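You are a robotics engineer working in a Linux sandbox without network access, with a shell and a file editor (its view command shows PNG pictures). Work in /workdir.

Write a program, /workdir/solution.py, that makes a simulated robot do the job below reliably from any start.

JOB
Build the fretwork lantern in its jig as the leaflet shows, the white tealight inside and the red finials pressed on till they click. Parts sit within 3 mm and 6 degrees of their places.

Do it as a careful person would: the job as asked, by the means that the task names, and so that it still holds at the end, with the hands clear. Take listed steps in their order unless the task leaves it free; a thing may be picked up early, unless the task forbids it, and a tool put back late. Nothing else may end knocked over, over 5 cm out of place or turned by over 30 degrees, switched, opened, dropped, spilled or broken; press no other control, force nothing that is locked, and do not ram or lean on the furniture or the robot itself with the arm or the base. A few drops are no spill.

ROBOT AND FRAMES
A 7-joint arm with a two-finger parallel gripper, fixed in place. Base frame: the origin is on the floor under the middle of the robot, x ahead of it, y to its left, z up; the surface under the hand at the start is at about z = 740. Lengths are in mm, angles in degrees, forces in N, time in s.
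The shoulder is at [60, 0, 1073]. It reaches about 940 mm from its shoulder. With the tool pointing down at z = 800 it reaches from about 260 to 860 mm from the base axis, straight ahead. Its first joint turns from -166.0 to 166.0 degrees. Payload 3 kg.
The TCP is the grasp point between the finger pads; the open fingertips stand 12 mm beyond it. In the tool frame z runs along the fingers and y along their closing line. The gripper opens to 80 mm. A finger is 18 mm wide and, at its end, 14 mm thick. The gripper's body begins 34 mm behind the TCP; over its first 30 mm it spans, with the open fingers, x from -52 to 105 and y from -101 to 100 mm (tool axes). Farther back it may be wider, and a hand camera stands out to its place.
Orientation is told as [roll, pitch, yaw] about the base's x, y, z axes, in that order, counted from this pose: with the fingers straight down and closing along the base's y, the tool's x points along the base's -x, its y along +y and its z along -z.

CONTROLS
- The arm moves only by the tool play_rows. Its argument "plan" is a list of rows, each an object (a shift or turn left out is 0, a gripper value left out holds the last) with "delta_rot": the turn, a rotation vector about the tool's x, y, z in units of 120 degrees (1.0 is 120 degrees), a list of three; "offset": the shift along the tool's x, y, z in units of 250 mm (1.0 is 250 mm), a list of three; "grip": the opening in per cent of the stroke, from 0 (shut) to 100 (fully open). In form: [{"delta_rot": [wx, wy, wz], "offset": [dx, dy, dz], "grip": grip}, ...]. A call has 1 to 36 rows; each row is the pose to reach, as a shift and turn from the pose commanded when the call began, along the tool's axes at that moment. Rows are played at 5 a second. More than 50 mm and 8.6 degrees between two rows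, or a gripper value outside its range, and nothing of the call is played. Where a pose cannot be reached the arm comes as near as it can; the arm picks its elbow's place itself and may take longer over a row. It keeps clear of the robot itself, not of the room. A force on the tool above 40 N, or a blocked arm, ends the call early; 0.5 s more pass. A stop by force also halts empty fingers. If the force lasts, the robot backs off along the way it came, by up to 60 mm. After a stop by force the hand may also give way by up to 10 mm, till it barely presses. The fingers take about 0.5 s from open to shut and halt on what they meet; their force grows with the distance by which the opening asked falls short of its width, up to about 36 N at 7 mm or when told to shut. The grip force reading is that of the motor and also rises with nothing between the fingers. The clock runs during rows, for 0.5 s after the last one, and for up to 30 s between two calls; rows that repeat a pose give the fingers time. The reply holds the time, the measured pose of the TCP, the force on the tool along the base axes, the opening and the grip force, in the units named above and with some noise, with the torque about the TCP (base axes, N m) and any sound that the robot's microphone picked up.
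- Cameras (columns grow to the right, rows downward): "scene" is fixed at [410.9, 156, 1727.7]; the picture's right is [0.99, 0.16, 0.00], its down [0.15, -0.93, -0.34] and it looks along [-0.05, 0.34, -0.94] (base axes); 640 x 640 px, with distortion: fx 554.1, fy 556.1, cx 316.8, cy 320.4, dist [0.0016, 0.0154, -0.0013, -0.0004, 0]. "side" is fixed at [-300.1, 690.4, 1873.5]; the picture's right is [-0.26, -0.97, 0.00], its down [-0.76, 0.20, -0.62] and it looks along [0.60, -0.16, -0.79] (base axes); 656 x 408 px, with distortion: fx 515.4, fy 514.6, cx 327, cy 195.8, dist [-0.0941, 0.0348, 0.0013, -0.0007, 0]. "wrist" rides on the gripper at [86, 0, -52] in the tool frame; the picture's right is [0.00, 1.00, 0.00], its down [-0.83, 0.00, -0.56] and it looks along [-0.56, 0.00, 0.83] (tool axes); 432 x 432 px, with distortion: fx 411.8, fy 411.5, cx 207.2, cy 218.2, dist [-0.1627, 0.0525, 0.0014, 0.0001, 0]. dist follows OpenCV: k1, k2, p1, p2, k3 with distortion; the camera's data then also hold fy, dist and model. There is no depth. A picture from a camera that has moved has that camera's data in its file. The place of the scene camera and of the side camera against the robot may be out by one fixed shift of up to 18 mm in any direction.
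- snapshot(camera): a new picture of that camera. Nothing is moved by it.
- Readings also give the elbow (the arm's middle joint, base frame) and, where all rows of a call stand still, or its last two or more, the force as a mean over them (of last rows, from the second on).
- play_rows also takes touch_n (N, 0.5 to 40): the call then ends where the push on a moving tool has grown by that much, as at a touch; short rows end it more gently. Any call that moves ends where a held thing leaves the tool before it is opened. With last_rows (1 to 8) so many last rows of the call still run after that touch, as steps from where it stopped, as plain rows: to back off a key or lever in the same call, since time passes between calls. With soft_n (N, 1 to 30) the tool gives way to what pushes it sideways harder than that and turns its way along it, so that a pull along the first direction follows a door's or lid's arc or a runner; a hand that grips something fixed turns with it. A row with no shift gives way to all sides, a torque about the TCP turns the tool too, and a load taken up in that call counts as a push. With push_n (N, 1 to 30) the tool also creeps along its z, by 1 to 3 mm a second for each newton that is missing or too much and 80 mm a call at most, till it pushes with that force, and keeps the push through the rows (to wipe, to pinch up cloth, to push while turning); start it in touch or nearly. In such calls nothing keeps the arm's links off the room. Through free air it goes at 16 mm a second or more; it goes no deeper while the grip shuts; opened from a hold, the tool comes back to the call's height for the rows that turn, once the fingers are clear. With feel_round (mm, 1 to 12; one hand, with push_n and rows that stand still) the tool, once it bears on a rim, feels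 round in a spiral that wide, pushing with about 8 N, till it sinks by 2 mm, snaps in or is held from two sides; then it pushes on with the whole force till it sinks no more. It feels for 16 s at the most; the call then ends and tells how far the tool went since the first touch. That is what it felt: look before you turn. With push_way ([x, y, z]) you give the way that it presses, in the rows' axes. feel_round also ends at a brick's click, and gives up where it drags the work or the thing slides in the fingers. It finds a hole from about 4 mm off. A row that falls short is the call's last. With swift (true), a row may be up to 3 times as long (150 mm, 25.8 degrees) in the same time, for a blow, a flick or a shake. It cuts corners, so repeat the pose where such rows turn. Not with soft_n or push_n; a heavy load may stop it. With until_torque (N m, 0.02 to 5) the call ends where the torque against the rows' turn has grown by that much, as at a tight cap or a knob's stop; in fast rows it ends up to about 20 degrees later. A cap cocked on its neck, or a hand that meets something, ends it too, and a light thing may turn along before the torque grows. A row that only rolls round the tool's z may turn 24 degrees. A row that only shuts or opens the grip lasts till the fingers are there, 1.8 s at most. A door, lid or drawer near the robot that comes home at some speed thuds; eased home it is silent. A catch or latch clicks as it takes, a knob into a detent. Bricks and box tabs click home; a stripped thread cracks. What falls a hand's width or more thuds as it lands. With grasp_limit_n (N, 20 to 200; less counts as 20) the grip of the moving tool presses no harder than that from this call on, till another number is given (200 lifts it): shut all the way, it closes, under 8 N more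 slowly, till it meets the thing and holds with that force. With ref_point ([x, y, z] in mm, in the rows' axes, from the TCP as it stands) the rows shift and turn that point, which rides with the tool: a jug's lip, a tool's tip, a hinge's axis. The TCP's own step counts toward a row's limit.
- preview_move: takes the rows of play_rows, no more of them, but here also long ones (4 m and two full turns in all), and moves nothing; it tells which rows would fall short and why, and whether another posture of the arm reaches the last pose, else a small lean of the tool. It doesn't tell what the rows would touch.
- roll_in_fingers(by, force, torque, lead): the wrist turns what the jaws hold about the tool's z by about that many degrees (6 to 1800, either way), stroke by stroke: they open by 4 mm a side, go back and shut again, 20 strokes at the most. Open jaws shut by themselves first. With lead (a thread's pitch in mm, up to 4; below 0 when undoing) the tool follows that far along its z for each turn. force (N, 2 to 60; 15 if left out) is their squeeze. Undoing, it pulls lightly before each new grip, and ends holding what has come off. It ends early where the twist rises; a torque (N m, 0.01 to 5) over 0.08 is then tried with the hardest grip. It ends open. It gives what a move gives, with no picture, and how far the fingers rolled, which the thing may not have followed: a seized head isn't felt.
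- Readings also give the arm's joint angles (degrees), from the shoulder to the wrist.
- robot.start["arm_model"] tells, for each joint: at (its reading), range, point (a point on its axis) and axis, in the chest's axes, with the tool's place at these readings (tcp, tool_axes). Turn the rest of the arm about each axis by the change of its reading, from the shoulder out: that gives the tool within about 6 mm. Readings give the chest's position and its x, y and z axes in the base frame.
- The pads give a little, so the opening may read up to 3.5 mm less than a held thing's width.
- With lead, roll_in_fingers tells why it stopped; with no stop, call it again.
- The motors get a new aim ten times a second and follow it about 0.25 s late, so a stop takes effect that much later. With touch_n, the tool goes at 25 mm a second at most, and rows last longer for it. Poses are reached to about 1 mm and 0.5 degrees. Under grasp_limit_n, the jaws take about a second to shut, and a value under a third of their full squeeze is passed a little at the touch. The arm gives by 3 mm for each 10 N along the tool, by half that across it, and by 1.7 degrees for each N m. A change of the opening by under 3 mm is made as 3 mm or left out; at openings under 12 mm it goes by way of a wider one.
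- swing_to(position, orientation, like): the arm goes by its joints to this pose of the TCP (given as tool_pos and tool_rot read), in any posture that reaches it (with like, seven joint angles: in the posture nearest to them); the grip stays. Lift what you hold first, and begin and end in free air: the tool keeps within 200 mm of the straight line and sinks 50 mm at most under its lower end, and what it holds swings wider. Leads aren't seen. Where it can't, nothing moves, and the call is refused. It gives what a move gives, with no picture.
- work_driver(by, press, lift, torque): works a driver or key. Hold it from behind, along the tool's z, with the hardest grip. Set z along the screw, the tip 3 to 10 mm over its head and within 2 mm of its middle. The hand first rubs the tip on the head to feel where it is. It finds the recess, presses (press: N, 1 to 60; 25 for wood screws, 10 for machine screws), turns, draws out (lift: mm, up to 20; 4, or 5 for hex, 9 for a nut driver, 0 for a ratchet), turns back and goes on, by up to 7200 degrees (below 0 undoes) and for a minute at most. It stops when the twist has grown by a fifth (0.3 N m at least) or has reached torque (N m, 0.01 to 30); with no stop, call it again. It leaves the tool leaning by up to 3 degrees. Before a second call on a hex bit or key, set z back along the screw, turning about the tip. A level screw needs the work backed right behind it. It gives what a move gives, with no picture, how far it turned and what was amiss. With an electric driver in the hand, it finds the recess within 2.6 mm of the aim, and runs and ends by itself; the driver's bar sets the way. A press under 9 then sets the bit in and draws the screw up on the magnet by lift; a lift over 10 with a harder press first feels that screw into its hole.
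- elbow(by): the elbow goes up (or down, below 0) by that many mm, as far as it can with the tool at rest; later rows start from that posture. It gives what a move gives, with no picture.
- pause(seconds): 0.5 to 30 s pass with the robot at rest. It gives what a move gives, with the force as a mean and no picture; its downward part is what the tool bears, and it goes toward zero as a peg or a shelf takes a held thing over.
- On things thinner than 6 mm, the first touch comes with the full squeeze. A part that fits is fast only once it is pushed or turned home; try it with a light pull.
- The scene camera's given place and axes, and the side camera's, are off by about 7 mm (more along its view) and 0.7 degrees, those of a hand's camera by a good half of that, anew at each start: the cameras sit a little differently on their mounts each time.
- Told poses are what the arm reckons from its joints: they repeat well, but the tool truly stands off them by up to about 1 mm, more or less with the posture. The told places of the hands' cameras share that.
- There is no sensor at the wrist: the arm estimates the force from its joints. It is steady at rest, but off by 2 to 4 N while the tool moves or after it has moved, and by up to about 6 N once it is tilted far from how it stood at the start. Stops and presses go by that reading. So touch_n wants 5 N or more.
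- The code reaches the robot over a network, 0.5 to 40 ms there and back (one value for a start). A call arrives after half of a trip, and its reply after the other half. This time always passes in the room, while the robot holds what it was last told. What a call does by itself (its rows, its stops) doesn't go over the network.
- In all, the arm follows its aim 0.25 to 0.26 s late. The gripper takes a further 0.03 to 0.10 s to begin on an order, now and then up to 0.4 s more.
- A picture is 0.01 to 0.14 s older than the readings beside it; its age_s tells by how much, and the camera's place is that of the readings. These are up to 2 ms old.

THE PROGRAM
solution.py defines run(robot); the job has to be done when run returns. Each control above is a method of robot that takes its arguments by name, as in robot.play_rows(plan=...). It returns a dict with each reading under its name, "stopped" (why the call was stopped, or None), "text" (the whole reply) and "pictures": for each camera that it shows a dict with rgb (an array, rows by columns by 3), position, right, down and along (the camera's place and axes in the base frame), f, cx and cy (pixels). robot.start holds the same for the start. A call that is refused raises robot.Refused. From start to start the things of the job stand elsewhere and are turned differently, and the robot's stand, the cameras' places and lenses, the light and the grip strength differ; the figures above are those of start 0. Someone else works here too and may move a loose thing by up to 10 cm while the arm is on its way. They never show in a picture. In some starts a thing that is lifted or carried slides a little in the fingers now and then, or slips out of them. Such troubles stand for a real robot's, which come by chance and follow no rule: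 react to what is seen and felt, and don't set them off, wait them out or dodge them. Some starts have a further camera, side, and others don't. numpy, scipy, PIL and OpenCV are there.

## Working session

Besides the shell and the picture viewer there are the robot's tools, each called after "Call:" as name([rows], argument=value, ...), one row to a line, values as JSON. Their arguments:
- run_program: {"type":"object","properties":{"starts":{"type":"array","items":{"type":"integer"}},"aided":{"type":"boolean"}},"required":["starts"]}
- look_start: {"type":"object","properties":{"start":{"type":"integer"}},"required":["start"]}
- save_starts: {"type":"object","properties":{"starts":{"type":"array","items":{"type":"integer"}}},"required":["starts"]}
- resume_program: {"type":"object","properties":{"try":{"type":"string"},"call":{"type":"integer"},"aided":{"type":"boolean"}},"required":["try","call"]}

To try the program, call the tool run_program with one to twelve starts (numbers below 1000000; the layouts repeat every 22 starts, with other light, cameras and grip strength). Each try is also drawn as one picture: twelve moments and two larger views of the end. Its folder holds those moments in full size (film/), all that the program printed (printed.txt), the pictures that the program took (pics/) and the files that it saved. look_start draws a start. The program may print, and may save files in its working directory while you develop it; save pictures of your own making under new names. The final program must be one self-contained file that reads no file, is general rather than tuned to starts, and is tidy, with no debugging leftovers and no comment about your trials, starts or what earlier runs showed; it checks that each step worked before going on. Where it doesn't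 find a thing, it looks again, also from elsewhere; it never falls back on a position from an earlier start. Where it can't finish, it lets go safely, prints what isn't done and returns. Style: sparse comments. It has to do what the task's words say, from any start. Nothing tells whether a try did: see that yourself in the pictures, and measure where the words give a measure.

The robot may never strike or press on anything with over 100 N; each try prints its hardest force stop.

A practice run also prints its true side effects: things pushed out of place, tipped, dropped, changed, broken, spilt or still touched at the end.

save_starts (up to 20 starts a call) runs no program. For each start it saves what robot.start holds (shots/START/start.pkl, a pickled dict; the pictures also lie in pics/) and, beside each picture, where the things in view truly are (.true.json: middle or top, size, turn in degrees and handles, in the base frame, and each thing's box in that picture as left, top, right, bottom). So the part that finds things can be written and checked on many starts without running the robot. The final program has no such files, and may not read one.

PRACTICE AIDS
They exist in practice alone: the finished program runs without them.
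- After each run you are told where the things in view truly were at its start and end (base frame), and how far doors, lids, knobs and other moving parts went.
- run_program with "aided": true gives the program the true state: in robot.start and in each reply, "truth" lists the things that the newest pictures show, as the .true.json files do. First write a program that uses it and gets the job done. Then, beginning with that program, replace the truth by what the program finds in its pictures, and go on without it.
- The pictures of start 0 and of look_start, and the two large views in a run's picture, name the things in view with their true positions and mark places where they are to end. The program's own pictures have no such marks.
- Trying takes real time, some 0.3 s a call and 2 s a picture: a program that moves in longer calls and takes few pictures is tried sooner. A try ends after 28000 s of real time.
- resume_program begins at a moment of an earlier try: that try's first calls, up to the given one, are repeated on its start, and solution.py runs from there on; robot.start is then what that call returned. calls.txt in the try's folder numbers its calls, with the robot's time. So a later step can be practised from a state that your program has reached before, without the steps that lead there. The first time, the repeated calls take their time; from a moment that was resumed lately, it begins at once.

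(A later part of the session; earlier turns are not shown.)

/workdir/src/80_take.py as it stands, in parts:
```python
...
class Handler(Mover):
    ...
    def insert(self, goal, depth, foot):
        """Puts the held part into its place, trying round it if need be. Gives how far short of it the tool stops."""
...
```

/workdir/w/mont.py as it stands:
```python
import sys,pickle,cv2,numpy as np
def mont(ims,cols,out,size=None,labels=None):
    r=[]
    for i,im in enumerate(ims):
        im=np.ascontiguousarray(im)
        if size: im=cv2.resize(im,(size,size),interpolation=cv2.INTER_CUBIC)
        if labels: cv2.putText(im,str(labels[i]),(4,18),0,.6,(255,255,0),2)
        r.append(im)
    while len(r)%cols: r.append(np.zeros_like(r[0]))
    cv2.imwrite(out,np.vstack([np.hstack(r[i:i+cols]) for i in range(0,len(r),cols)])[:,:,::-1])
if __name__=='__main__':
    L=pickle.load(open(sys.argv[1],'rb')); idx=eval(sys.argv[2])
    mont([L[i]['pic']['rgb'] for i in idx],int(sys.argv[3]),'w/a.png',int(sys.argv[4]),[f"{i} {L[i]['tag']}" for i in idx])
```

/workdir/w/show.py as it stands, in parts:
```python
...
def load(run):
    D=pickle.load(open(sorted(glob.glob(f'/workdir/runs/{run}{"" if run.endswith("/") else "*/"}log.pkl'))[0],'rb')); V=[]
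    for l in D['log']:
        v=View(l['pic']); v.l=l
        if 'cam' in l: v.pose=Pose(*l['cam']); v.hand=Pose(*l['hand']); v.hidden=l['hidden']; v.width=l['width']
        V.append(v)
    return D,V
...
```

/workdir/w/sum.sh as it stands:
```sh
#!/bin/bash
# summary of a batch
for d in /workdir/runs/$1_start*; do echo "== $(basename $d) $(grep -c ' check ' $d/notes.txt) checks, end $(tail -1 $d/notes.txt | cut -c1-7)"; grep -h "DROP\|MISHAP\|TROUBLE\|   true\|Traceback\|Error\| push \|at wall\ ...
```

Call:
run_program(starts=[48,53,58,59,60,61,62,63,64,65,66,67], aided=true)

```text
start 48: the program ran to its end; ended at 667 s after 520 calls; force stops 0; side effects: none; picture: runs/027_start48/film.png
truly, at the start (base frame, mm): white tealight middle [769.0, 214.0, 748.0], turned -75.0 degrees; lantern roof middle [495.0, 238.0, 755.0], turned 104.0 degrees; grooved post middle [368.0, 524.0, 815.0], turned -45.0 degrees; fretwork panel middle [284.0, 609.0, 794.0], turned -45.0 degrees; grooved post middle [408.0, 564.0, 815.0], turned 45.0 degrees; fretwork panel middle [323.0, 648.0, 794.0], turned -45.0 degrees; grooved post middle [448.0, 603.0, 815.0], turned 45.0 degrees; fretwork panel middle [363.0, 688.0, 794.0], turned -45.0 degrees; grooved post middle [487.0, 643.0, 815.0], turned -45.0 degrees; fretwork panel middle [402.0, 728.0, 794.0], turned -45.0 degrees; red finial middle [671.0, 306.0, 750.0], turned -50.0 degrees; red finial middle [536.0, 619.0, 750.0], turned -150.0 degrees; red finial middle [713.0, 434.0, 750.0], turned -147.0 degrees; red finial middle [844.0, 280.0, 750.0], turned -110.0 degrees
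truly, at the end (base frame, mm): white tealight middle [548.0, 463.0, 763.0], turned -37.0 degrees; lantern roof middle [548.0, 463.0, 877.0], turned 135.0 degrees; grooved post middle [480.0, 463.0, 815.0], turned -45.0 degrees; fretwork panel middle [515.0, 497.0, 812.0], turned -135.0 degrees; grooved post middle [548.0, 531.0, 814.0], turned -134.0 degrees; fretwork panel middle [514.0, 429.0, 812.0], turned -45.0 degrees; grooved post middle [548.0, 395.0, 814.0], turned 45.0 degrees; fretwork panel middle [582.0, 497.0, 812.0], turned -45.0 degrees; grooved post middle [616.0, 463.0, 815.0], turned 135.0 degrees; fretwork panel middle [583.0, 429.0, 812.0], turned -135.0 degrees; red finial middle [480.0, 463.0, 885.0], turned -176.0 degrees; red finial middle [548.0, 395.0, 885.0], turned -87.0 degrees; red finial middle [548.0, 531.0, 885.0], turned 161.0 degrees; red finial middle [616.0, 463.0, 885.0], turned -73.0 degrees
clock 666.8 real 431 MB 219

start 53: the program ran to its end; ended at 663 s after 519 calls; force stops 0; side effects: none; picture: runs/027_start53/film.png
truly, at the start (base frame, mm): white tealight middle [628.0, -410.0, 748.0], turned 151.0 degrees; lantern roof middle [636.0, -275.0, 755.0], turned -7.0 degrees; grooved post middle [581.0, 110.0, 815.0], turned -90.0 degrees; fretwork panel middle [581.0, 230.0, 794.0], turned -90.0 degrees; grooved post middle [637.0, 110.0, 815.0], turned 0.0 degrees; fretwork panel middle [637.0, 230.0, 794.0], turned -90.0 degrees; grooved post middle [693.0, 110.0, 815.0], turned 0.0 degrees; fretwork panel middle [693.0, 230.0, 794.0], turned -90.0 degrees; grooved post middle [749.0, 110.0, 815.0], turned -90.0 degrees; fretwork panel middle [749.0, 230.0, 794.0], turned -90.0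 degrees; red finial middle [794.0, -320.0, 750.0], turned 107.0 degrees; red finial middle [790.0, -14.0, 750.0], turned -8.0 degrees; red finial middle [746.0, -197.0, 750.0], turned -164.0 degrees; red finial middle [685.0, -396.0, 750.0], turned -16.0 degrees; lantern base middle [665.0, -60.0, 751.0], turned -90.0 degrees
truly, at the end (base frame, mm): white tealight middle [664.0, -61.0, 763.0], turned 173.0 degrees; lantern roof middle [664.0, -60.0, 877.0], turned 0.0 degrees; grooved post middle [616.0, -12.0, 815.0], turned -90.0 degrees; fretwork panel middle [665.0, -12.0, 812.0], turned 180.0 degrees; grooved post middle [712.0, -12.0, 814.0], turned 180.0 degrees; fretwork panel middle [616.0, -60.0, 812.0], turned -90.0 degrees; grooved post middle [616.0, -108.0, 814.0], turned 0.0 degrees; fretwork panel middle [712.0, -60.0, 812.0], turned -90.0 degrees; grooved post middle [712.0, -108.0, 815.0], turned 89.0 degrees; fretwork panel middle [665.0, -108.0, 812.0], turned -180.0 degrees; red finial middle [712.0, -12.0, 885.0], turned 120.0 degrees; red finial middle [616.0, -108.0, 885.0], turned -102.0 degrees; red finial middle [712.0, -108.0, 885.0], turned -105.0 degrees; red finial middle [617.0, -12.0, 885.0], turned 89.0 degrees
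clock 663.3 real 435 MB 215

start 58: the program ran to its end; ended at 643 s after 526 calls; force stops 0; side effects: none; picture: runs/027_start58/film.png
truly, at the start (base frame, mm): white tealight middle [654.0, -201.0, 748.0], turned 60.0 degrees; lantern roof middle [510.0, -214.0, 755.0], turned 60.0 degrees; grooved post middle [581.0, 160.0, 815.0], turned -90.0 degrees; fretwork panel middle [581.0, 280.0, 794.0], turned -90.0 degrees; grooved post middle [637.0, 160.0, 815.0], turned 0.0 degrees; fretwork panel middle [637.0, 280.0, 794.0], turned -90.0 degrees; grooved post middle [693.0, 160.0, 815.0], turned 0.0 degrees; fretwork panel middle [693.0, 280.0, 794.0], turned -90.0 degrees; grooved post middle [749.0, 160.0, 815.0], turned -90.0 degrees; fretwork panel middle [749.0, 280.0, 794.0], turned -90.0 degrees; red finial middle [810.0, -414.0, 750.0], turned 155.0 degrees; red finial middle [890.0, -135.0, 750.0], turned -96.0 degrees; red finial middle [533.0, 64.0, 750.0], turned -172.0 degrees; red finial middle [820.0, -298.0, 750.0], turned 112.0 degrees; lantern base middle [665.0, -10.0, 751.0], turned -90.0 degrees
truly, at the end (base frame, mm): white tealight middle [665.0, -10.0, 763.0], turned 83.0 degrees; lantern roof middle [665.0, -10.0, 877.0], turned 90.0 degrees; grooved post middle [617.0, 38.0, 814.0], turned -90.0 degrees; fretwork panel middle [666.0, 38.0, 812.0], turned 180.0 degrees; grooved post middle [713.0, 38.0, 814.0], turned 180.0 degrees; fretwork panel middle [617.0, -10.0, 812.0], turned -90.0 degrees; grooved post middle [617.0, -58.0, 814.0], turned -1.0 degrees; fretwork panel middle [713.0, -10.0, 812.0], turned -90.0 degrees; grooved post middle [713.0, -58.0, 814.0], turned 90.0 degrees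; fretwork panel middle [665.0, -58.0, 812.0], turned 180.0 degrees; red finial middle [713.0, -58.0, 885.0], turned -108.0 degrees; red finial middle [617.0, 38.0, 885.0], turned 123.0 degrees; red finial middle [617.0, -58.0, 885.0], turned -149.0 degrees; red finial middle [713.0, 38.0, 885.0], turned 111.0 degrees
clock 643.3 real 420 MB 233

start 59: the program ran to its end; ended at 617 s after 493 calls; force stops 0; side effects: none; picture: runs/027_start59/film.png
truly, at the start (base frame, mm): white tealight middle [682.0, -180.0, 748.0], turned 43.0 degrees; lantern roof middle [483.0, -147.0, 755.0], turned 171.0 degrees; grooved post middle [581.0, 160.0, 815.0], turned -90.0 degrees; fretwork panel middle [581.0, 280.0, 794.0], turned -90.0 degrees; grooved post middle [637.0, 160.0, 815.0], turned 0.0 degrees; fretwork panel middle [637.0, 280.0, 794.0], turned -90.0 degrees; grooved post middle [693.0, 160.0, 815.0], turned 0.0 degrees; fretwork panel middle [693.0, 280.0, 794.0], turned -90.0 degrees; grooved post middle [749.0, 160.0, 815.0], turned -90.0 degrees; fretwork panel middle [749.0, 280.0, 794.0], turned -90.0 degrees; red finial middle [810.0, 221.0, 750.0], turned -119.0 degrees; red finial middle [803.0, -189.0, 750.0], turned 99.0 degrees; red finial middle [649.0, -318.0, 750.0], turned 28.0 degrees; red finial middle [577.0, -252.0, 750.0], turned -111.0 degrees
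truly, at the end (base frame, mm): white tealight middle [665.0, -9.0, 763.0], turned 62.0 degrees; lantern roof middle [665.0, -9.0, 877.0], turned 180.0 degrees; grooved post middle [618.0, 39.0, 815.0], turned -90.0 degrees; fretwork panel middle [666.0, 38.0, 812.0], turned 180.0 degrees; grooved post middle [714.0, 38.0, 814.0], turned 180.0 degrees; fretwork panel middle [618.0, -10.0, 812.0], turned -90.0 degrees; grooved post middle [617.0, -57.0, 814.0], turned -1.0 degrees; fretwork panel middle [713.0, -10.0, 812.0], turned -90.0 degrees; grooved post middle [713.0, -58.0, 815.0], turned 89.0 degrees; fretwork panel middle [665.0, -58.0, 812.0], turned 180.0 degrees; red finial middle [618.0, 39.0, 885.0], turned 123.0 degrees; red finial middle [714.0, 38.0, 885.0], turned 88.0 degrees; red finial middle [713.0, -57.0, 885.0], turned -88.0 degrees; red finial middle [617.0, -57.0, 885.0], turned -92.0 degrees
clock 617.2 real 416 MB 207

start 60: the program ran to its end; ended at 631 s after 505 calls; force stops 0; side effects: none; picture: runs/027_start60/film.png
truly, at the start (base frame, mm): white tealight middle [536.0, 8.0, 748.0], turned 157.0 degrees; lantern roof middle [573.0, -121.0, 755.0], turned 22.0 degrees; grooved post middle [581.0, 260.0, 815.0], turned -90.0 degrees; fretwork panel middle [581.0, 380.0, 794.0], turned -90.0 degrees; grooved post middle [637.0, 260.0, 815.0], turned 0.0 degrees; fretwork panel middle [637.0, 380.0, 794.0], turned -90.0 degrees; grooved post middle [693.0, 260.0, 815.0], turned 0.0 degrees; fretwork panel middle [693.0, 380.0, 794.0], turned -90.0 degrees; grooved post middle [749.0, 260.0, 815.0], turned -90.0 degrees; fretwork panel middle [749.0, 380.0, 794.0], turned -90.0 degrees; red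 finial middle [778.0, -240.0, 750.0], turned 73.0 degrees; red finial middle [802.0, 80.0, 750.0], turned 168.0 degrees; red finial middle [692.0, -38.0, 750.0], turned 135.0 degrees; red finial middle [739.0, -37.0, 750.0], turned 123.0 degrees
truly, at the end (base frame, mm): white tealight middle [666.0, 91.0, 763.0], turned 177.0 degrees; lantern roof middle [665.0, 91.0, 877.0], turned 0.0 degrees; grooved post middle [618.0, 139.0, 815.0], turned -90.0 degrees; fretwork panel middle [666.0, 138.0, 812.0], turned 180.0 degrees; grooved post middle [714.0, 139.0, 814.0], turned -180.0 degrees; fretwork panel middle [617.0, 91.0, 812.0], turned -90.0 degrees; grooved post middle [617.0, 43.0, 814.0], turned 0.0 degrees; fretwork panel middle [713.0, 91.0, 812.0], turned -90.0 degrees; grooved post middle [713.0, 43.0, 815.0], turned 90.0 degrees; fretwork panel middle [666.0, 42.0, 812.0], turned 180.0 degrees; red finial middle [713.0, 43.0, 885.0], turned -89.0 degrees; red finial middle [617.0, 43.0, 885.0], turned -166.0 degrees; red finial middle [714.0, 139.0, 885.0], turned 119.0 degrees; red finial middle [618.0, 139.0, 885.0], turned 137.0 degrees
clock 630.5 real 414 MB 226

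start 61: the program ran to its end; ended at 660 s after 526 calls; force stops 0; side effects: none; picture: runs/027_start61/film.png
truly, at the start (base frame, mm): white tealight middle [631.0, -303.0, 748.0], turned -126.0 degrees; lantern roof middle [473.0, -32.0, 755.0], turned -163.0 degrees; grooved post middle [581.0, 210.0, 815.0], turned -90.0 degrees; fretwork panel middle [581.0, 330.0, 794.0], turned -90.0 degrees; grooved post middle [637.0, 210.0, 815.0], turned 0.0 degrees; fretwork panel middle [637.0, 330.0, 794.0], turned -90.0 degrees; grooved post middle [693.0, 210.0, 815.0], turned 0.0 degrees; fretwork panel middle [693.0, 330.0, 794.0], turned -90.0 degrees; grooved post middle [749.0, 210.0, 815.0], turned -90.0 degrees; fretwork panel middle [749.0, 330.0, 794.0], turned -90.0 degrees; red finial middle [653.0, -123.0, 750.0], turned 36.0 degrees; red finial middle [794.0, -12.0, 750.0], turned 38.0 degrees; red finial middle [789.0, -163.0, 750.0], turned 76.0 degrees; red finial middle [877.0, -279.0, 750.0], turned -34.0 degrees
truly, at the end (base frame, mm): white tealight middle [665.0, 40.0, 763.0], turned -94.0 degrees; lantern roof middle [665.0, 40.0, 877.0], turned 180.0 degrees; grooved post middle [617.0, 87.0, 815.0], turned -90.0 degrees; fretwork panel middle [666.0, 88.0, 812.0], turned 180.0 degrees; grooved post middle [713.0, 87.0, 814.0], turned 180.0 degrees; fretwork panel middle [617.0, 39.0, 812.0], turned -90.0 degrees; grooved post middle [617.0, -9.0, 814.0], turned 0.0 degrees; fretwork panel middle [713.0, 39.0, 812.0], turned -90.0 degrees; grooved post middle [713.0, -9.0, 815.0], turned 90.0 degrees; fretwork panel middle [665.0, -9.0, 812.0], turned 180.0 degrees; red finial middle [713.0, 87.0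, 885.0], turned 90.0 degrees; red finial middle [617.0, -9.0, 885.0], turned -59.0 degrees; red finial middle [617.0, 87.0, 885.0], turned 133.0 degrees; red finial middle [713.0, -9.0, 885.0], turned -108.0 degrees
clock 659.7 real 425 MB 215

start 62: the program ran to its end; ended at 575 s after 453 calls; force stops 0; side effects: none; picture: runs/027_start62/film.png
truly, at the start (base frame, mm): white tealight middle [798.0, -177.0, 748.0], turned 65.0 degrees; lantern roof middle [412.0, -223.0, 755.0], turned -176.0 degrees; grooved post middle [581.0, 110.0, 815.0], turned -90.0 degrees; fretwork panel middle [581.0, 230.0, 794.0], turned -90.0 degrees; grooved post middle [637.0, 110.0, 815.0], turned 0.0 degrees; fretwork panel middle [637.0, 230.0, 794.0], turned -90.0 degrees; grooved post middle [693.0, 110.0, 815.0], turned 0.0 degrees; fretwork panel middle [693.0, 230.0, 794.0], turned -90.0 degrees; grooved post middle [749.0, 110.0, 815.0], turned -90.0 degrees; fretwork panel middle [749.0, 230.0, 794.0], turned -90.0 degrees; red finial middle [797.0, -455.0, 750.0], turned -17.0 degrees; red finial middle [648.0, -353.0, 750.0], turned -58.0 degrees; red finial middle [636.0, -222.0, 750.0], turned -108.0 degrees; red finial middle [723.0, -424.0, 750.0], turned -146.0 degrees
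truly, at the end (base frame, mm): white tealight middle [665.0, -60.0, 763.0], turned 64.0 degrees; lantern roof middle [665.0, -60.0, 877.0], turned 180.0 degrees; grooved post middle [618.0, -12.0, 815.0], turned -90.0 degrees; fretwork panel middle [666.0, -12.0, 812.0], turned 180.0 degrees; grooved post middle [714.0, -12.0, 814.0], turned -180.0 degrees; fretwork panel middle [617.0, -60.0, 812.0], turned -90.0 degrees; grooved post middle [617.0, -108.0, 814.0], turned -1.0 degrees; fretwork panel middle [713.0, -60.0, 812.0], turned -90.0 degrees; grooved post middle [713.0, -108.0, 815.0], turned 90.0 degrees; fretwork panel middle [666.0, -108.0, 812.0], turned -180.0 degrees; red finial middle [618.0, -12.0, 885.0], turned 125.0 degrees; red finial middle [713.0, -108.0, 885.0], turned -77.0 degrees; red finial middle [617.0, -108.0, 885.0], turned -76.0 degrees; red finial middle [714.0, -12.0, 885.0], turned 94.0 degrees
clock 574.8 real 375 MB 211

start 63: the program ran to its end; ended at 640 s after 504 calls; force stops 0; side effects: none; picture: runs/027_start63/film.png
truly, at the start (base frame, mm): white tealight middle [697.0, 468.0, 748.0], turned -148.0 degrees; lantern roof middle [396.0, 355.0, 755.0], turned 93.0 degrees; grooved post middle [298.0, 595.0, 815.0], turned -45.0 degrees; fretwork panel middle [213.0, 680.0, 794.0], turned -45.0 degrees; grooved post middle [337.0, 634.0, 815.0], turned 45.0 degrees; fretwork panel middle [252.0, 719.0, 794.0], turned -45.0 degrees; grooved post middle [377.0, 674.0, 815.0], turned 45.0 degrees; fretwork panel middle [292.0, 759.0, 794.0], turned -45.0 degrees; grooved post middle [416.0, 713.0, 815.0], turned -45.0 degrees; fretwork panel middle [332.0, 798.0, 794.0], turned -45.0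 degrees; red finial middle [605.0, 484.0, 750.0], turned 174.0 degrees; red finial middle [488.0, 699.0, 750.0], turned 10.0 degrees; red finial middle [587.0, 577.0, 750.0], turned 93.0 degrees; red finial middle [586.0, 266.0, 750.0], turned -124.0 degrees; lantern base middle [477.0, 534.0, 751.0], turned -45.0 degrees
truly, at the end (base frame, mm): white tealight middle [477.0, 534.0, 763.0], turned -120.0 degrees; lantern roof middle [477.0, 534.0, 877.0], turned 135.0 degrees; grooved post middle [409.0, 534.0, 814.0], turned -45.0 degrees; fretwork panel middle [444.0, 568.0, 812.0], turned -135.0 degrees; grooved post middle [478.0, 602.0, 814.0], turned -135.0 degrees; fretwork panel middle [443.0, 500.0, 812.0], turned -45.0 degrees; grooved post middle [477.0, 466.0, 814.0], turned 45.0 degrees; fretwork panel middle [512.0, 568.0, 812.0], turned -45.0 degrees; grooved post middle [545.0, 534.0, 814.0], turned 135.0 degrees; fretwork panel middle [512.0, 500.0, 812.0], turned 45.0 degrees; red finial middle [409.0, 534.0, 885.0], turned -168.0 degrees; red finial middle [478.0, 602.0, 885.0], turned 165.0 degrees; red finial middle [477.0, 466.0, 885.0], turned -29.0 degrees; red finial middle [545.0, 534.0, 885.0], turned -47.0 degrees
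clock 640.3 real 415 MB 219

start 64: the program ran to its end; ended at 747 s after 572 calls; force stops 0; side effects: none; picture: runs/027_start64/film.png
truly, at the start (base frame, mm): white tealight middle [858.0, 358.0, 748.0], turned 159.0 degrees; lantern roof middle [601.0, 216.0, 755.0], turned -148.0 degrees; grooved post middle [368.0, 524.0, 815.0], turned -45.0 degrees; fretwork panel middle [284.0, 609.0, 794.0], turned -45.0 degrees; grooved post middle [408.0, 564.0, 815.0], turned 45.0 degrees; fretwork panel middle [323.0, 648.0, 794.0], turned -45.0 degrees; grooved post middle [448.0, 603.0, 815.0], turned 45.0 degrees; fretwork panel middle [363.0, 688.0, 794.0], turned -45.0 degrees; grooved post middle [487.0, 643.0, 815.0], turned -45.0 degrees; fretwork panel middle [402.0, 728.0, 794.0], turned -45.0 degrees; red finial middle [412.0, 343.0, 750.0], turned 51.0 degrees; red finial middle [688.0, 469.0, 750.0], turned 145.0 degrees; red finial middle [673.0, 367.0, 750.0], turned -58.0 degrees; red finial middle [485.0, 353.0, 750.0], turned 32.0 degrees
truly, at the end (base frame, mm): white tealight middle [548.0, 463.0, 763.0], turned -36.0 degrees; lantern roof middle [548.0, 463.0, 877.0], turned -135.0 degrees; grooved post middle [480.0, 464.0, 815.0], turned -45.0 degrees; fretwork panel middle [515.0, 498.0, 812.0], turned -135.0 degrees; grooved post middle [548.0, 531.0, 814.0], turned -135.0 degrees; fretwork panel middle [514.0, 429.0, 812.0], turned -45.0 degrees; grooved post middle [548.0, 395.0, 814.0], turned 45.0 degrees; fretwork panel middle [582.0, 497.0, 812.0], turned -45.0 degrees; grooved post middle [616.0, 463.0, 815.0], turned 135.0 degrees; fretwork panel middle [583.0, 429.0, 812.0], turned -135.0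 degrees; red finial middle [481.0, 464.0, 885.0], turned 165.0 degrees; red finial middle [616.0, 463.0, 885.0], turned -23.0 degrees; red finial middle [548.0, 395.0, 885.0], turned -25.0 degrees; red finial middle [548.0, 531.0, 885.0], turned 131.0 degrees
clock 746.7 real 473 MB 228

start 65: the program ran to its end; ended at 594 s after 483 calls; force stops 0; side effects: none; picture: runs/027_start65/film.png
truly, at the start (base frame, mm): white tealight middle [284.0, -530.0, 748.0], turned 150.0 degrees; lantern roof middle [332.0, -683.0, 755.0], turned -124.0 degrees; grooved post middle [489.0, -333.0, 815.0], turned -135.0 degrees; fretwork panel middle [573.0, -248.0, 794.0], turned -135.0 degrees; grooved post middle [528.0, -373.0, 815.0], turned -45.0 degrees; fretwork panel middle [613.0, -288.0, 794.0], turned -135.0 degrees; grooved post middle [568.0, -412.0, 815.0], turned -45.0 degrees; fretwork panel middle [653.0, -328.0, 794.0], turned -135.0 degrees; grooved post middle [607.0, -452.0, 815.0], turned -135.0 degrees; fretwork panel middle [692.0, -367.0, 794.0], turned -135.0 degrees; red finial middle [133.0, -769.0, 750.0], turned 18.0 degrees; red finial middle [222.0, -638.0, 750.0], turned 12.0 degrees; red finial middle [182.0, -524.0, 750.0], turned 138.0 degrees; red finial middle [250.0, -811.0, 750.0], turned 56.0 degrees; lantern base middle [428.0, -513.0, 751.0], turned -135.0 degrees
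truly, at the end (base frame, mm): white tealight middle [429.0, -513.0, 763.0], turned 159.0 degrees; lantern roof middle [428.0, -513.0, 877.0], turned -135.0 degrees; grooved post middle [428.0, -445.0, 815.0], turned -135.0 degrees; fretwork panel middle [462.0, -479.0, 812.0], turned 135.0 degrees; grooved post middle [496.0, -512.0, 814.0], turned 137.0 degrees; fretwork panel middle [394.0, -479.0, 812.0], turned -135.0 degrees; grooved post middle [360.0, -513.0, 814.0], turned -44.0 degrees; fretwork panel middle [463.0, -547.0, 812.0], turned -135.0 degrees; grooved post middle [429.0, -581.0, 814.0], turned 46.0 degrees; fretwork panel middle [394.0, -547.0, 812.0], turned 135.0 degrees; red finial middle [428.0, -445.0, 885.0], turned 43.0 degrees; red finial middle [496.0, -512.0, 885.0], turned 75.0 degrees; red finial middle [361.0, -513.0, 885.0], turned 150.0 degrees; red finial middle [429.0, -581.0, 885.0], turned -138.0 degrees
clock 593.7 real 399 MB 216

start 66: the program ran to its end; ended at 657 s after 533 calls; force stops 0; side effects: none; picture: runs/027_start66/film.png
truly, at the start (base frame, mm): white tealight middle [694.0, 299.0, 748.0], turned 72.0 degrees; lantern roof middle [386.0, 349.0, 755.0], turned -155.0 degrees; grooved post middle [298.0, 595.0, 815.0], turned -45.0 degrees; fretwork panel middle [213.0, 680.0, 794.0], turned -45.0 degrees; grooved post middle [337.0, 634.0, 815.0], turned 45.0 degrees; fretwork panel middle [252.0, 719.0, 794.0], turned -45.0 degrees; grooved post middle [377.0, 674.0, 815.0], turned 45.0 degrees; fretwork panel middle [292.0, 759.0, 794.0], turned -45.0 degrees; grooved post middle [416.0, 713.0, 815.0], turned -45.0 degrees; fretwork panel middle [332.0, 798.0, 794.0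], turned -45.0 degrees; red finial middle [506.0, 663.0, 750.0], turned -91.0 degrees; red finial middle [727.0, 419.0, 750.0], turned -39.0 degrees; red finial middle [694.0, 491.0, 750.0], turned 142.0 degrees; red finial middle [746.0, 456.0, 750.0], turned 116.0 degrees; lantern base middle [477.0, 534.0, 751.0], turned -45.0 degrees
truly, at the end (base frame, mm): white tealight middle [478.0, 533.0, 763.0], turned 93.0 degrees; lantern roof middle [478.0, 534.0, 877.0], turned -135.0 degrees; grooved post middle [410.0, 534.0, 815.0], turned -45.0 degrees; fretwork panel middle [444.0, 568.0, 812.0], turned -135.0 degrees; grooved post middle [477.0, 602.0, 814.0], turned -135.0 degrees; fretwork panel middle [443.0, 500.0, 812.0], turned -45.0 degrees; grooved post middle [478.0, 466.0, 814.0], turned 45.0 degrees; fretwork panel middle [512.0, 568.0, 812.0], turned -45.0 degrees; grooved post middle [546.0, 534.0, 815.0], turned 135.0 degrees; fretwork panel middle [512.0, 500.0, 812.0], turned 45.0 degrees; red finial middle [478.0, 466.0, 885.0], turned -11.0 degrees; red finial middle [477.0, 602.0, 885.0], turned 164.0 degrees; red finial middle [545.0, 534.0, 885.0], turned -65.0 degrees; red finial middle [410.0, 534.0, 885.0], turned -165.0 degrees
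clock 656.6 real 441 MB 213

start 67: the program ran to its end; ended at 674 s after 516 calls; force stops 0; side effects: none; picture: runs/027_start67/film.png
truly, at the start (base frame, mm): white tealight middle [808.0, -306.0, 748.0], turned 159.0 degrees; lantern roof middle [690.0, -169.0, 755.0], turned -110.0 degrees; grooved post middle [581.0, 210.0, 815.0], turned -90.0 degrees; fretwork panel middle [581.0, 330.0, 794.0], turned -90.0 degrees; grooved post middle [637.0, 210.0, 815.0], turned 0.0 degrees; fretwork panel middle [637.0, 330.0, 794.0], turned -90.0 degrees; grooved post middle [693.0, 210.0, 815.0], turned 0.0 degrees; fretwork panel middle [693.0, 330.0, 794.0], turned -90.0 degrees; grooved post middle [749.0, 210.0, 815.0], turned -90.0 degrees; fretwork panel middle [749.0, 330.0, 794.0], turned -90.0 degrees; red finial middle [524.0, 137.0, 750.0], turned -105.0 degrees; red finial middle [475.0, 81.0, 750.0], turned 159.0 degrees; red finial middle [442.0, -27.0, 750.0], turned 1.0 degrees; red finial middle [527.0, -160.0, 750.0], turned 42.0 degrees
truly, at the end (base frame, mm): white tealight middle [666.0, 40.0, 763.0], turned 179.0 degrees; lantern roof middle [665.0, 40.0, 877.0], turned -90.0 degrees; grooved post middle [618.0, 88.0, 814.0], turned -90.0 degrees; fretwork panel middle [666.0, 88.0, 812.0], turned 180.0 degrees; grooved post middle [714.0, 88.0, 814.0], turned 180.0 degrees; fretwork panel middle [617.0, 40.0, 812.0], turned -90.0 degrees; grooved post middle [618.0, -8.0, 814.0], turned 0.0 degrees; fretwork panel middle [713.0, 40.0, 812.0], turned -90.0 degrees; grooved post middle [714.0, -8.0, 814.0], turned 91.0 degrees; fretwork panel middle [665.0, -8.0, 812.0], turned -180.0 degrees; red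 finial middle [618.0, 88.0, 885.0], turned 101.0 degrees; red finial middle [618.0, -8.0, 885.0], turned -161.0 degrees; red finial middle [714.0, -8.0, 885.0], turned -94.0 degrees; red finial middle [714.0, 88.0, 885.0], turned 93.0 degrees
clock 674.3 real 436 MB 254
```

```bash
cd /workdir && w/sum.sh 027 500; grep -h "REFUSED" runs/027_*/notes.txt | cut -c1-400 | head -3; grep -h " press " runs/027_*/notes.txt | awk '{print $4,$5}' | sort | uniq -c;  grep -h " press " runs/027_*/notes.txt | head -5 | cut -c1-150
```

```text
== 027_start48 14 checks, end  661.6 
 88.6 #17 MISHAP the held thing left the tool| 94.3 #18 MISHAP the tealight slipped out of the fingers| 445.2 #89 REFUSED [ 51.8 3.6 0. 143.5 89.9 24.3 57.1] [ 34.87 17.66 1.81 123.52 97.48 28.| 493.7 #96 REFUSED [15.7 66.8 0.7 55.9 37.7 45.3 98.5] [ 21.88 54.99 7.1 63.47 48.13 87.47|

== 027_start53 14 checks, end  658.2 
 411.7 #83 REFUSED [-29.4 11.3 -0.4 133.2 39. 63.8 34.5] [ -25.66 16.07 2.85 124.91 65.86 |

== 027_start58 14 checks, end  638.2 

== 027_start59 14 checks, end  612.0 
 389.7 #80 REFUSED [-31.8 23.2 0.2 113.2 26.7 57.7 47.5] [ -27.39 29.83 3.93 107.77 54.66 |

== 027_start60 14 checks, end  624.5 
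 406.1 #83 REFUSED [ 6.2 -1. -0.4 149.2 92.8 24.1 55. ] [ 4.58 8.28 -0.2 135.48 118.28 22.|

== 027_start61 14 checks, end  655.1 

== 027_start62 14 checks, end  569.7 

== 027_start63 14 checks, end  635.4 
 275.5 #53 REFUSED [ 64.5 62.2 1.4 34.4 22.3 72.3 104.6] [ 47.39 56.54 0.14 36.77 0.94 109|

== 027_start64 14 checks, end  741.8 
 100.9 #18 MISHAP the tealight slipped in the fingers| true white tealight [ 145. -298. 10.] 0 124| 153.3 #27 REFUSED [ 25. 64.9 -2.1 61.6 -4.2 15.5 -171.5] [ 29.63 61.09 0.64 61.35 8.24 53| 570.5 #105 REFUSED [ 3.3 18.5 16. 127.7 39.3 21.6 96.5] [ 20.29 58.35 7.97 60.34 52.53 91|

== 027_start65 14 checks, end  588.7 
 386.5 #80 REFUSED [-77. 20.5 -2.4 133.3 110.2 29.9 36.3] [ -59.88 13.14 0.97 129.13 99.5 |

== 027_start66 14 checks, end  651.8 
 239.9 #50 REFUSED [ 65.5 65. -2. 28.9 24.7 76.3 106.2] [ 47.41 55.61 0.14 38.36 0.97 108.|

== 027_start67 14 checks, end  669.6 
 346.6 #73 MISHAP the roof slipped in the fingers| true lantern roof [ 26. -208. 16.] 0 -110|

 445.2 #89 REFUSED  [ 51.8   3.6   0.  143.5  89.9  24.3  57.1] [  34.87   17.66    1.81  123.52   97.48   28.28 -125.9 ] it found no way there; nothing moved z 916.0 F [-0.9  2.5 -0.3] 
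 493.7 #96 REFUSED  [15.7 66.8  0.7 55.9 37.7 45.3 98.5] [  21.88   54.99    7.1    63.47   48.13   87.47 -121.87] it found no way there; nothing moved z 813.7 F [0.4 1.4 1.3] 
 411.7 #83 REFUSED  [-29.4  11.3  -0.4 133.2  39.   63.8  34.5] [ -25.66   16.07    2.85  124.91   65.86   55.38 -130.75] it found no way there; nothing moved z 896.8 F [-2.3  0.6 -0.9] 
     48 finial snap
      1 roof None
 474.4 #92 press finial snap [0.64 0.86 0.49] z 909.0 F [0.8 0.2 2.4] STOP
 529.3 #99 press finial snap [0.28 0.48 0.26] z 908.8 F [1.8 0.3 3.2] STOP
 595.3 #109 press finial snap [0.91 0.58 0.67] z 909.2 F [0.4 0.  2.3] STOP
 660.0 #119 press finial snap [1.27 1.65 0.6 ] z 909.1 F [0.8 1.3 2.6] STOP
 439.7 #86 press finial snap [0.95 0.08 0.08] z 909.2 F [-1.2 -0.5  1. ] STOP
```

```bash
cd /workdir && sed -n 6,22p runs/027_start48/notes.txt | cut -c1-200; echo; sed -n 6,14p runs/027_start53/notes.txt | cut -c1-200; echo; sed -n 64,90p runs/026_start48/calls.txt | tr '\n' ';'; echo; grep -h "slip \|SLID\|>>" runs/027_start53/notes.txt | cut -c1-150; grep -B6 -A3 "press roof" runs/027*/notes.txt | cut -c1-170
```

```text
  66.4 #13 grooves post [0.79 0.19 0.11 0.63] z 930.2 F [ 0.7  0.8 -0.8] 
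  78.5 #15 spot tealight 0.81 moved [ 1.61  2.46 -0.  ] 0.0 site [ -20.01 -332.24   -0.  ] ('true', array([ 0.17,  0.53, -0.02]))
  86.2 #15 grip tealight 37.0 F 16.9 [-0.2  0.   0.3] err [-0.26 -0.49 -0.35  0.12 -0.02 -0.05] rot [-0. -0. 10.] q [17. 59.  0. 73. -0. 48.  7.]
  86.2 #16 look tealight w 37.0 [0.2 0.  9.4] 0
  87.4 #17 look tealight w 37.0 [ 0.2  0.1 10.4] 0
  88.6    >> the held thing left the tool; the commanded pose is now the measured one {} None z 805.5 F [-0.2  4.   1.6] w 17.2
  88.6 #17 MISHAP  the held thing left the tool; the commanded pose is now the measured one z 805.5 F [-0.2  4.   1.6] STOP
  88.6 #18 look tealight w 17.2 [ -9.6 -51.2  56.3] 0
  88.6 #18 let go tealight z 805.5 F [-0.2  4.   1.6] STOP
  94.3 #18 MISHAP  the tealight slipped out of the fingers z 758.4 F [ 1.5 -0.1  0. ] 
  94.3 #19 look tealight w 0.0 [14.6 46.2  9.4] 0
  94.3 #19 let go tealight z 758.4 F [ 1.5 -0.1  0. ] 
 113.1 #21 spot tealight 0.84 moved [ 1.51  2.57 -0.  ] 0.0 site [  -6.08 -286.56   -0.  ] ('true', array([-0.39,  0.38,  0.98]))
 119.8 #21 grip tealight 36.7 F 18.5 [0.5 0.3 0.2] err [0.05 0.29 0.03 0.02 0.08 0.25] rot [ 0.  0. 10.] q [21. 58. -0. 76.  0. 46. 10.]
 119.8 #22 look tealight w 36.7 [0.1 1.1 9. ] 0
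 121.0 #23 look tealight w 36.7 [0.1 1.1 8.7] 0
 124.2 #24 look tealight w 36.7 [-0.3  0.5  9.6] 0

  67.7 #13 grooves post [0.85 0.17 0.14 0.79] z 930.6 F [-1.2 -0.8 -1.8] 
  79.5 #15 spot tealight 0.81 moved [ 2.53 -0.84 -0.  ] 0.0 site [ -36.01 -349.71   -0.  ] ('true', array([-0.03, -0.41, -0.59]))
  87.0 #15 grip tealight 36.9 F 17.6 [-0.9 -0.4 -1.4] err [-0.08 -0.33 -0.48  0.01  0.02  0.24] rot [  0.   0. -40.] q [-35.  52.  -1.  87.   1.  41.   4.]
  87.0 #16 look tealight w 36.9 [-0.2  0.  10.1] 0
  88.1 #17 look tealight w 36.9 [-0.5 -0.4 10.9] 0
  93.2 #18 look tealight w 36.9 [ 0.1  0.2 11. ] 0
  93.2 #19 slip  0.6666666666666666 56.82935925403311 56.82935925403311 [56.83] z 816.0 F [ 0.1  0.6 -1.1] 
  98.2 #19 lowered tealight [ 0.17 -0.3  -1.25] z 774.4 F [0.5 0.2 0.2] 
  98.2 #20 look tealight w 36.9 [-0.1 -0.6 10.4] 0

64 74.6 s play_rows;65 77.7 s play_rows;66 79.7 s play_rows;67 80.9 s play_rows;68 82.4 s swing_to;69 83.3 s play_rows;70 83.3 s snapshot;71 84.1 s play_rows;72 86.0 s play_rows;73 87.6 s play_rows;74 88.3 s play_rows;75 89.7 s play_rows;76 89.7 s snapshot;77 92.3 s play_rows;78 94.0 s swing_to;79 95.0 s play_rows;80 96.1 s play_rows;81 96.1 s snapshot;82 97.1 s play_rows;83 100.2 s play_rows;84 101.0 s play_rows;85 101.7 s play_rows;86 102.4 s play_rows;87 103.6 s play_rows;88 104.7 s play_rows;89 110.0 s swing_to;90 111.0 s play_rows;
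  93.2 #19 slip  0.6666666666666666 56.82935925403311 56.82935925403311 [56.83] z 816.0 F [ 0.1  0.6 -1.1] 
 418.9 #85 slip  -0.3333333333333333 55.44694830574134 55.44694830574134 [55.45 21.57 42.23 29.99 24.37] z 930.3 F [-2.1  0.6  0. ] 
 439.7    >> stopped in row 30: the force on the tool changed by as much as was asked; the commanded po {} snap z 909.2 F [-1.2 -0.5  1. ] w 0.0
 492.2 #96 slip  0.3333333333333333 49.75280479940101 49.75280479940101 [49.75 22.94 38.92 28.75 23.88] z 930.3 F [-1.9 -1.1 -0.9] 
 510.8    >> stopped in row 31: the force on the tool changed by as much as was asked; the commanded po {} snap z 909.3 F [-0.1  0.3  2.4] w 0.0
 559.9 #106 slip  0.3333333333333333 53.76953177619984 53.76953177619984 [53.77 18.2  37.49 27.4  21.94] z 929.2 F [ 1.7 -0.6  0.6] 
 580.6    >> stopped in row 31: the force on the tool changed by as much as was asked; the commanded po {} snap z 909.3 F [-0.7  1.2  5. ] w 0.0
 632.3 #116 slip  0.0 41.89915315357897 41.89915315357897 [41.9  40.26 37.81 37.46 29.96] z 929.0 F [ 1.1 -1.3  0.1] 
 656.5    >> stopped in row 29: the force on the tool changed by as much as was asked; the commanded po {} snap z 909.2 F [-1.4  0.4  1.4] w 0.0
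runs/027_start67/notes.txt- 421.1 #84 grip roof 46.2 F 42.1 [ 0.5 -1.2  1.1] err [-0.36 -0.23  0.14  0.17  0.05  0.06] rot [ -0.   0. -65.] q [-14.  44.  -1. 102.   1.  3
runs/027_start67/notes.txt- 421.1 #85 look roof w 46.2 [0.8 0.3 8.2] 0
runs/027_start67/notes.txt- 422.3 #86 look roof w 46.2 [0.4 1.1 8.1] 0
runs/027_start67/notes.txt- 427.5 #87 look roof w 46.2 [0.3 0.5 8.7] 0
runs/027_start67/notes.txt- 434.2 #87 lowered roof [0.83 0.54 4.77] z 890.4 F [-0.3 -0.5  0.3] STOP
runs/027_start67/notes.txt- 434.2 #88 look roof w 46.2 [ 0.7 -0.2 13.4] 0
runs/027_start67/notes.txt: 445.4 #88 press roof None [ 0.56 -0.07  0.11] z 903.0 F [-0.3 -0.3  1.4] STOP
runs/027_start67/notes.txt- 447.1 #89 check roof 0.76 [ 0.83  0.2  -1.62]
runs/027_start67/notes.txt- 459.9 #91 spot finial 0.96 moved [ 2.1   0.06 -0.  ] 0.1 site [-178.22   38.33    9.8 ] ('true', array([-0.69,  0.65,  1.34]))
runs/027_start67/notes.txt- 468.1 #91 grip finial 19.2 F 41.7 [-1.2 -0.7  0.7] err [ 0.19 -0.43  0.2  -0.1  -0.15  0.1 ] rot [  0.  25. 167.] q [   6.   25.    0.  139. -
```

```bash
cd /workdir && for s in 026_start53 027_start53 026_start48; do ls runs/$s/pics | grep scene.png | tr '\n' ' '; echo; done; python3 - <<'E'
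import re,json,glob
for run in ('026_start53',):
    for f in sorted(glob.glob(f'runs/{run}/pics/*wrist.json'))[14:]:
        d=json.load(open(f)); print(f[-14:-11],[round(x) for x in d['position']],end='; ')
E
```

```text
000_scene.png 004_scene.png 067_scene.png 312_scene.png 343_scene.png 481_scene.png 484_scene.png 
000_scene.png 004_scene.png 068_scene.png 336_scene.png 365_scene.png 
000_scene.png 006_scene.png 069_scene.png 315_scene.png 345_scene.png 
073 [557, -355, 874]; 084 [577, -54, 866]; 092 [577, -52, 889]; 097 [710, 25, 870]; 117 [833, 108, 973]; 138 [625, -109, 971]; 142 [605, 108, 973]; 164 [527, -106, 971]; 169 [635, 22, 972]; 187 [711, 72, 972]; 192 [493, 109, 971]; 209 [528, -13, 970]; 214 [748, 141, 950]; 234 [575, -109, 965]; 239 [692, 140, 950]; 261 [711, -148, 964]; 266 [636, 143, 950]; 285 [616, -147, 968]; 290 [580, 141, 949]; 309 [576, -13, 966]; 317 [580, -208, 955]; 339 [603, -1, 1001]; 348 [488, -107, 915]; 358 [564, -197, 896]; 370 [675, -172, 1024]; 375 [769, -292, 851]; 390 [547, -277, 916]; 397 [712, -212, 896]; 415 [771, -171, 1024]; 419 [700, -351, 851]; 435 [547, -276, 916]; 449 [685, 84, 895]; 464 [711, 73, 1024]; 468 [610, -345, 869]; 489 [702, -236, 888]; 506 [555, -268, 910]; 520 [590, 80, 882]; 535 [614, 73, 1025]; 
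```

```bash
cd /workdir && python3 - <<'E'
import sys; sys.path.insert(0,'w')
from mont import mont
import numpy as np
from PIL import Image
L=lambda n:np.array(Image.open(f'runs/026_start53/pics/{n}.png').convert('RGB'))
mont([L(n) for n in ('084_wrist','092_wrist','468_wrist','481_scene','489_wrist','506_wrist')],3,'w/a.png',400)
E
awk '$1>=72 && $1<=84 || $1>=420 && $1<=440' runs/026_start53/calls.txt | tr '\n' ';'
```

```text
72 89.3 s play_rows;73 91.2 s play_rows;74 92.0 s play_rows;75 93.5 s play_rows;76 94.3 s play_rows;77 95.6 s play_rows;78 95.7 s snapshot;79 98.1 s swing_to;80 99.1 s play_rows;81 100.0 s play_rows;82 100.1 s snapshot;83 101.8 s play_rows;84 104.9 s play_rows;420 581.8 s play_rows;421 581.8 s snapshot;422 584.2 s play_rows;423 587.3 s play_rows;424 588.1 s play_rows;425 588.8 s play_rows;426 589.5 s play_rows;427 590.3 s play_rows;428 591.4 s play_rows;429 592.9 s play_rows;430 594.3 s play_rows;431 597.0 s swing_to;432 598.9 s swing_to;433 600.6 s play_rows;434 600.6 s snapshot;435 601.8 s swing_to;436 602.7 s play_rows;437 602.8 s snapshot;438 605.5 s swing_to;439 608.1 s swing_to;440 610.0 s play_rows;
```

View /workdir/w/a.png

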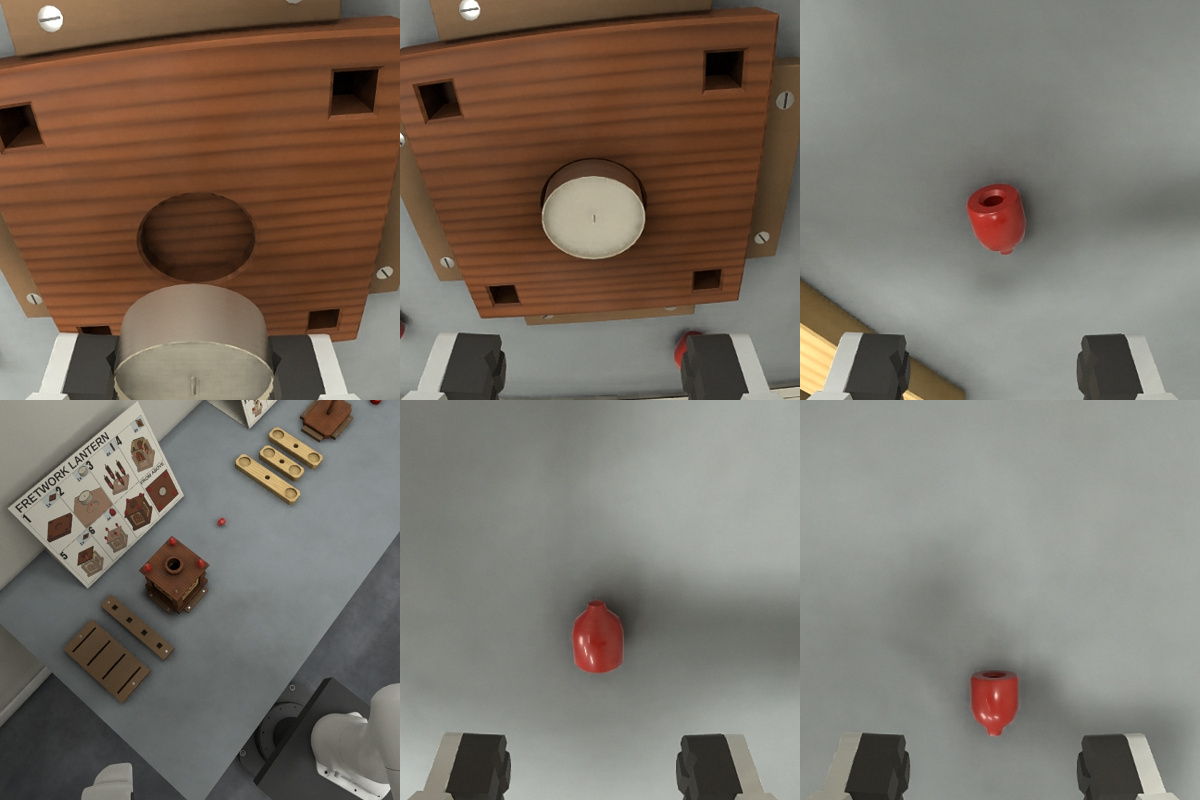

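```bash
cd /workdir && cat > solution.py <<'E'
def run(robot):
    s = robot.start
    print({k: v for k, v in s.items() if k not in ('pictures', 'arm_model', 'truth', 'text')})
E
```

```text
(no output)
```

Call:
resume_program(try="026_start53", call=428)

```text
start 53: the program ran to its end; ended at 591 s after 0 calls; force stops 1, the hardest at 40 N; side effects: none; picture: runs/028_start53/film.png
truly, at the start (base frame, mm): white tealight middle [628.0, -410.0, 748.0], turned 151.0 degrees; lantern roof middle [636.0, -275.0, 755.0], turned -7.0 degrees; grooved post middle [581.0, 110.0, 815.0], turned -90.0 degrees; fretwork panel middle [581.0, 230.0, 794.0], turned -90.0 degrees; grooved post middle [637.0, 110.0, 815.0], turned 0.0 degrees; fretwork panel middle [637.0, 230.0, 794.0], turned -90.0 degrees; grooved post middle [693.0, 110.0, 815.0], turned 0.0 degrees; fretwork panel middle [693.0, 230.0, 794.0], turned -90.0 degrees; grooved post middle [749.0, 110.0, 815.0], turned -90.0 degrees; fretwork panel middle [749.0, 230.0, 794.0], turned -90.0 degrees; red finial middle [794.0, -320.0, 750.0], turned 107.0 degrees; red finial middle [790.0, -14.0, 750.0], turned -8.0 degrees; red finial middle [746.0, -197.0, 750.0], turned -164.0 degrees; red finial middle [685.0, -396.0, 750.0], turned -16.0 degrees; lantern base middle [665.0, -60.0, 751.0], turned -90.0 degrees
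truly, at the end (base frame, mm): white tealight middle [665.0, -60.0, 763.0], turned -175.0 degrees; lantern roof middle [666.0, -60.0, 877.0], turned 0.0 degrees; grooved post middle [617.0, -12.0, 814.0], turned -90.0 degrees; fretwork panel middle [666.0, -12.0, 812.0], turned 180.0 degrees; grooved post middle [713.0, -12.0, 814.0], turned 180.0 degrees; fretwork panel middle [617.0, -60.0, 812.0], turned -90.0 degrees; grooved post middle [618.0, -108.0, 814.0], turned 1.0 degrees; fretwork panel middle [713.0, -60.0, 812.0], turned -90.0 degrees; grooved post middle [714.0, -108.0, 814.0], turned 90.0 degrees; fretwork panel middle [666.0, -108.0, 812.0], turned 180.0 degrees; red finial middle [713.0, -12.0, 885.0], turned 122.0 degrees; red finial middle [618.0, -108.0, 885.0], turned -137.0 degrees; red finial middle [714.0, -108.0, 885.0], turned -70.0 degrees; red finial middle [692.0, -301.0, 750.0], turned -8.0 degrees; long pine arm middle [675.0, -520.0, 751.0], turned 0.0 degrees; short pine arm middle [675.0, -600.0, 751.0], turned 0.0 degrees
{'stopped': None, 'clock': 591.2, 'tool_pos': [681.3, -395.2, 753.0], 'tool_rot': [0.3, -0.2, -23.6], 'contact_force': [-0.2, -0.5, -0.1], 'mean force': [-0.19, -0.48, -0.09], 'wrist_torque': [0.14, 0.04, 0.11], 'width': 0.0, 'grasp_force': 18.3, 'joint angles': [-34.6, 58.9, 2.8, 74.9, -2.8, 46.1, -7.6], 'elbow': [319.9, -174.0, 1165.9], "joints allow a turn about the tool's z of": [140.0, -220.0], 'chest position': [0.0, -0.1, 1072.8], 'chest axes': [[1.0, 0.0, 0.0], [0.0, 1.0, 0.0], [0.0, 0.0, 1.0]], 'stops so far': '1, the hardest at 40 N'}
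```

Call:
resume_program(try="026_start53", call=424)

```text
start 53: the program ran to its end; ended at 588 s after 0 calls; force stops 1, the hardest at 40 N; side effects: none; picture: runs/029_start53/film.png
truly, at the start (base frame, mm): white tealight middle [628.0, -410.0, 748.0], turned 151.0 degrees; lantern roof middle [636.0, -275.0, 755.0], turned -7.0 degrees; grooved post middle [581.0, 110.0, 815.0], turned -90.0 degrees; fretwork panel middle [581.0, 230.0, 794.0], turned -90.0 degrees; grooved post middle [637.0, 110.0, 815.0], turned 0.0 degrees; fretwork panel middle [637.0, 230.0, 794.0], turned -90.0 degrees; grooved post middle [693.0, 110.0, 815.0], turned 0.0 degrees; fretwork panel middle [693.0, 230.0, 794.0], turned -90.0 degrees; grooved post middle [749.0, 110.0, 815.0], turned -90.0 degrees; fretwork panel middle [749.0, 230.0, 794.0], turned -90.0 degrees; red finial middle [794.0, -320.0, 750.0], turned 107.0 degrees; red finial middle [790.0, -14.0, 750.0], turned -8.0 degrees; red finial middle [746.0, -197.0, 750.0], turned -164.0 degrees; red finial middle [685.0, -396.0, 750.0], turned -16.0 degrees; lantern base middle [665.0, -60.0, 751.0], turned -90.0 degrees
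truly, at the end (base frame, mm): white tealight middle [665.0, -60.0, 763.0], turned -175.0 degrees; lantern roof middle [666.0, -60.0, 877.0], turned 0.0 degrees; grooved post middle [617.0, -12.0, 814.0], turned -90.0 degrees; fretwork panel middle [666.0, -12.0, 812.0], turned 180.0 degrees; grooved post middle [713.0, -12.0, 814.0], turned 180.0 degrees; fretwork panel middle [617.0, -60.0, 812.0], turned -90.0 degrees; grooved post middle [618.0, -108.0, 814.0], turned 1.0 degrees; fretwork panel middle [713.0, -60.0, 812.0], turned -90.0 degrees; grooved post middle [714.0, -108.0, 814.0], turned 90.0 degrees; fretwork panel middle [666.0, -108.0, 812.0], turned 180.0 degrees; red finial middle [713.0, -12.0, 885.0], turned 122.0 degrees; red finial middle [618.0, -108.0, 885.0], turned -137.0 degrees; red finial middle [714.0, -108.0, 885.0], turned -70.0 degrees; red finial middle [692.0, -301.0, 750.0], turned -8.0 degrees; long pine arm middle [675.0, -520.0, 751.0], turned 0.0 degrees; short pine arm middle [675.0, -600.0, 751.0], turned 0.0 degrees
{'stopped': None, 'clock': 587.9, 'tool_pos': [681.9, -395.8, 753.4], 'tool_rot': [0.3, -0.2, -23.6], 'contact_force': [-0.6, 0.5, 0.4], 'wrist_torque': [0.04, 0.08, 0.09], 'width': 25.5, 'grasp_force': 0.0, 'joint angles': [-34.6, 59.0, 2.8, 74.6, -2.8, 46.3, -7.6], 'elbow': [319.9, -174.8, 1164.9], "joints allow a turn about the tool's z of": [140.0, -220.0], 'chest position': [0.0, -0.1, 1072.8], 'chest axes': [[1.0, 0.0, 0.0], [0.0, 1.0, 0.0], [0.0, 0.0, 1.0]], 'stops so far': '1, the hardest at 40 N'}
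```

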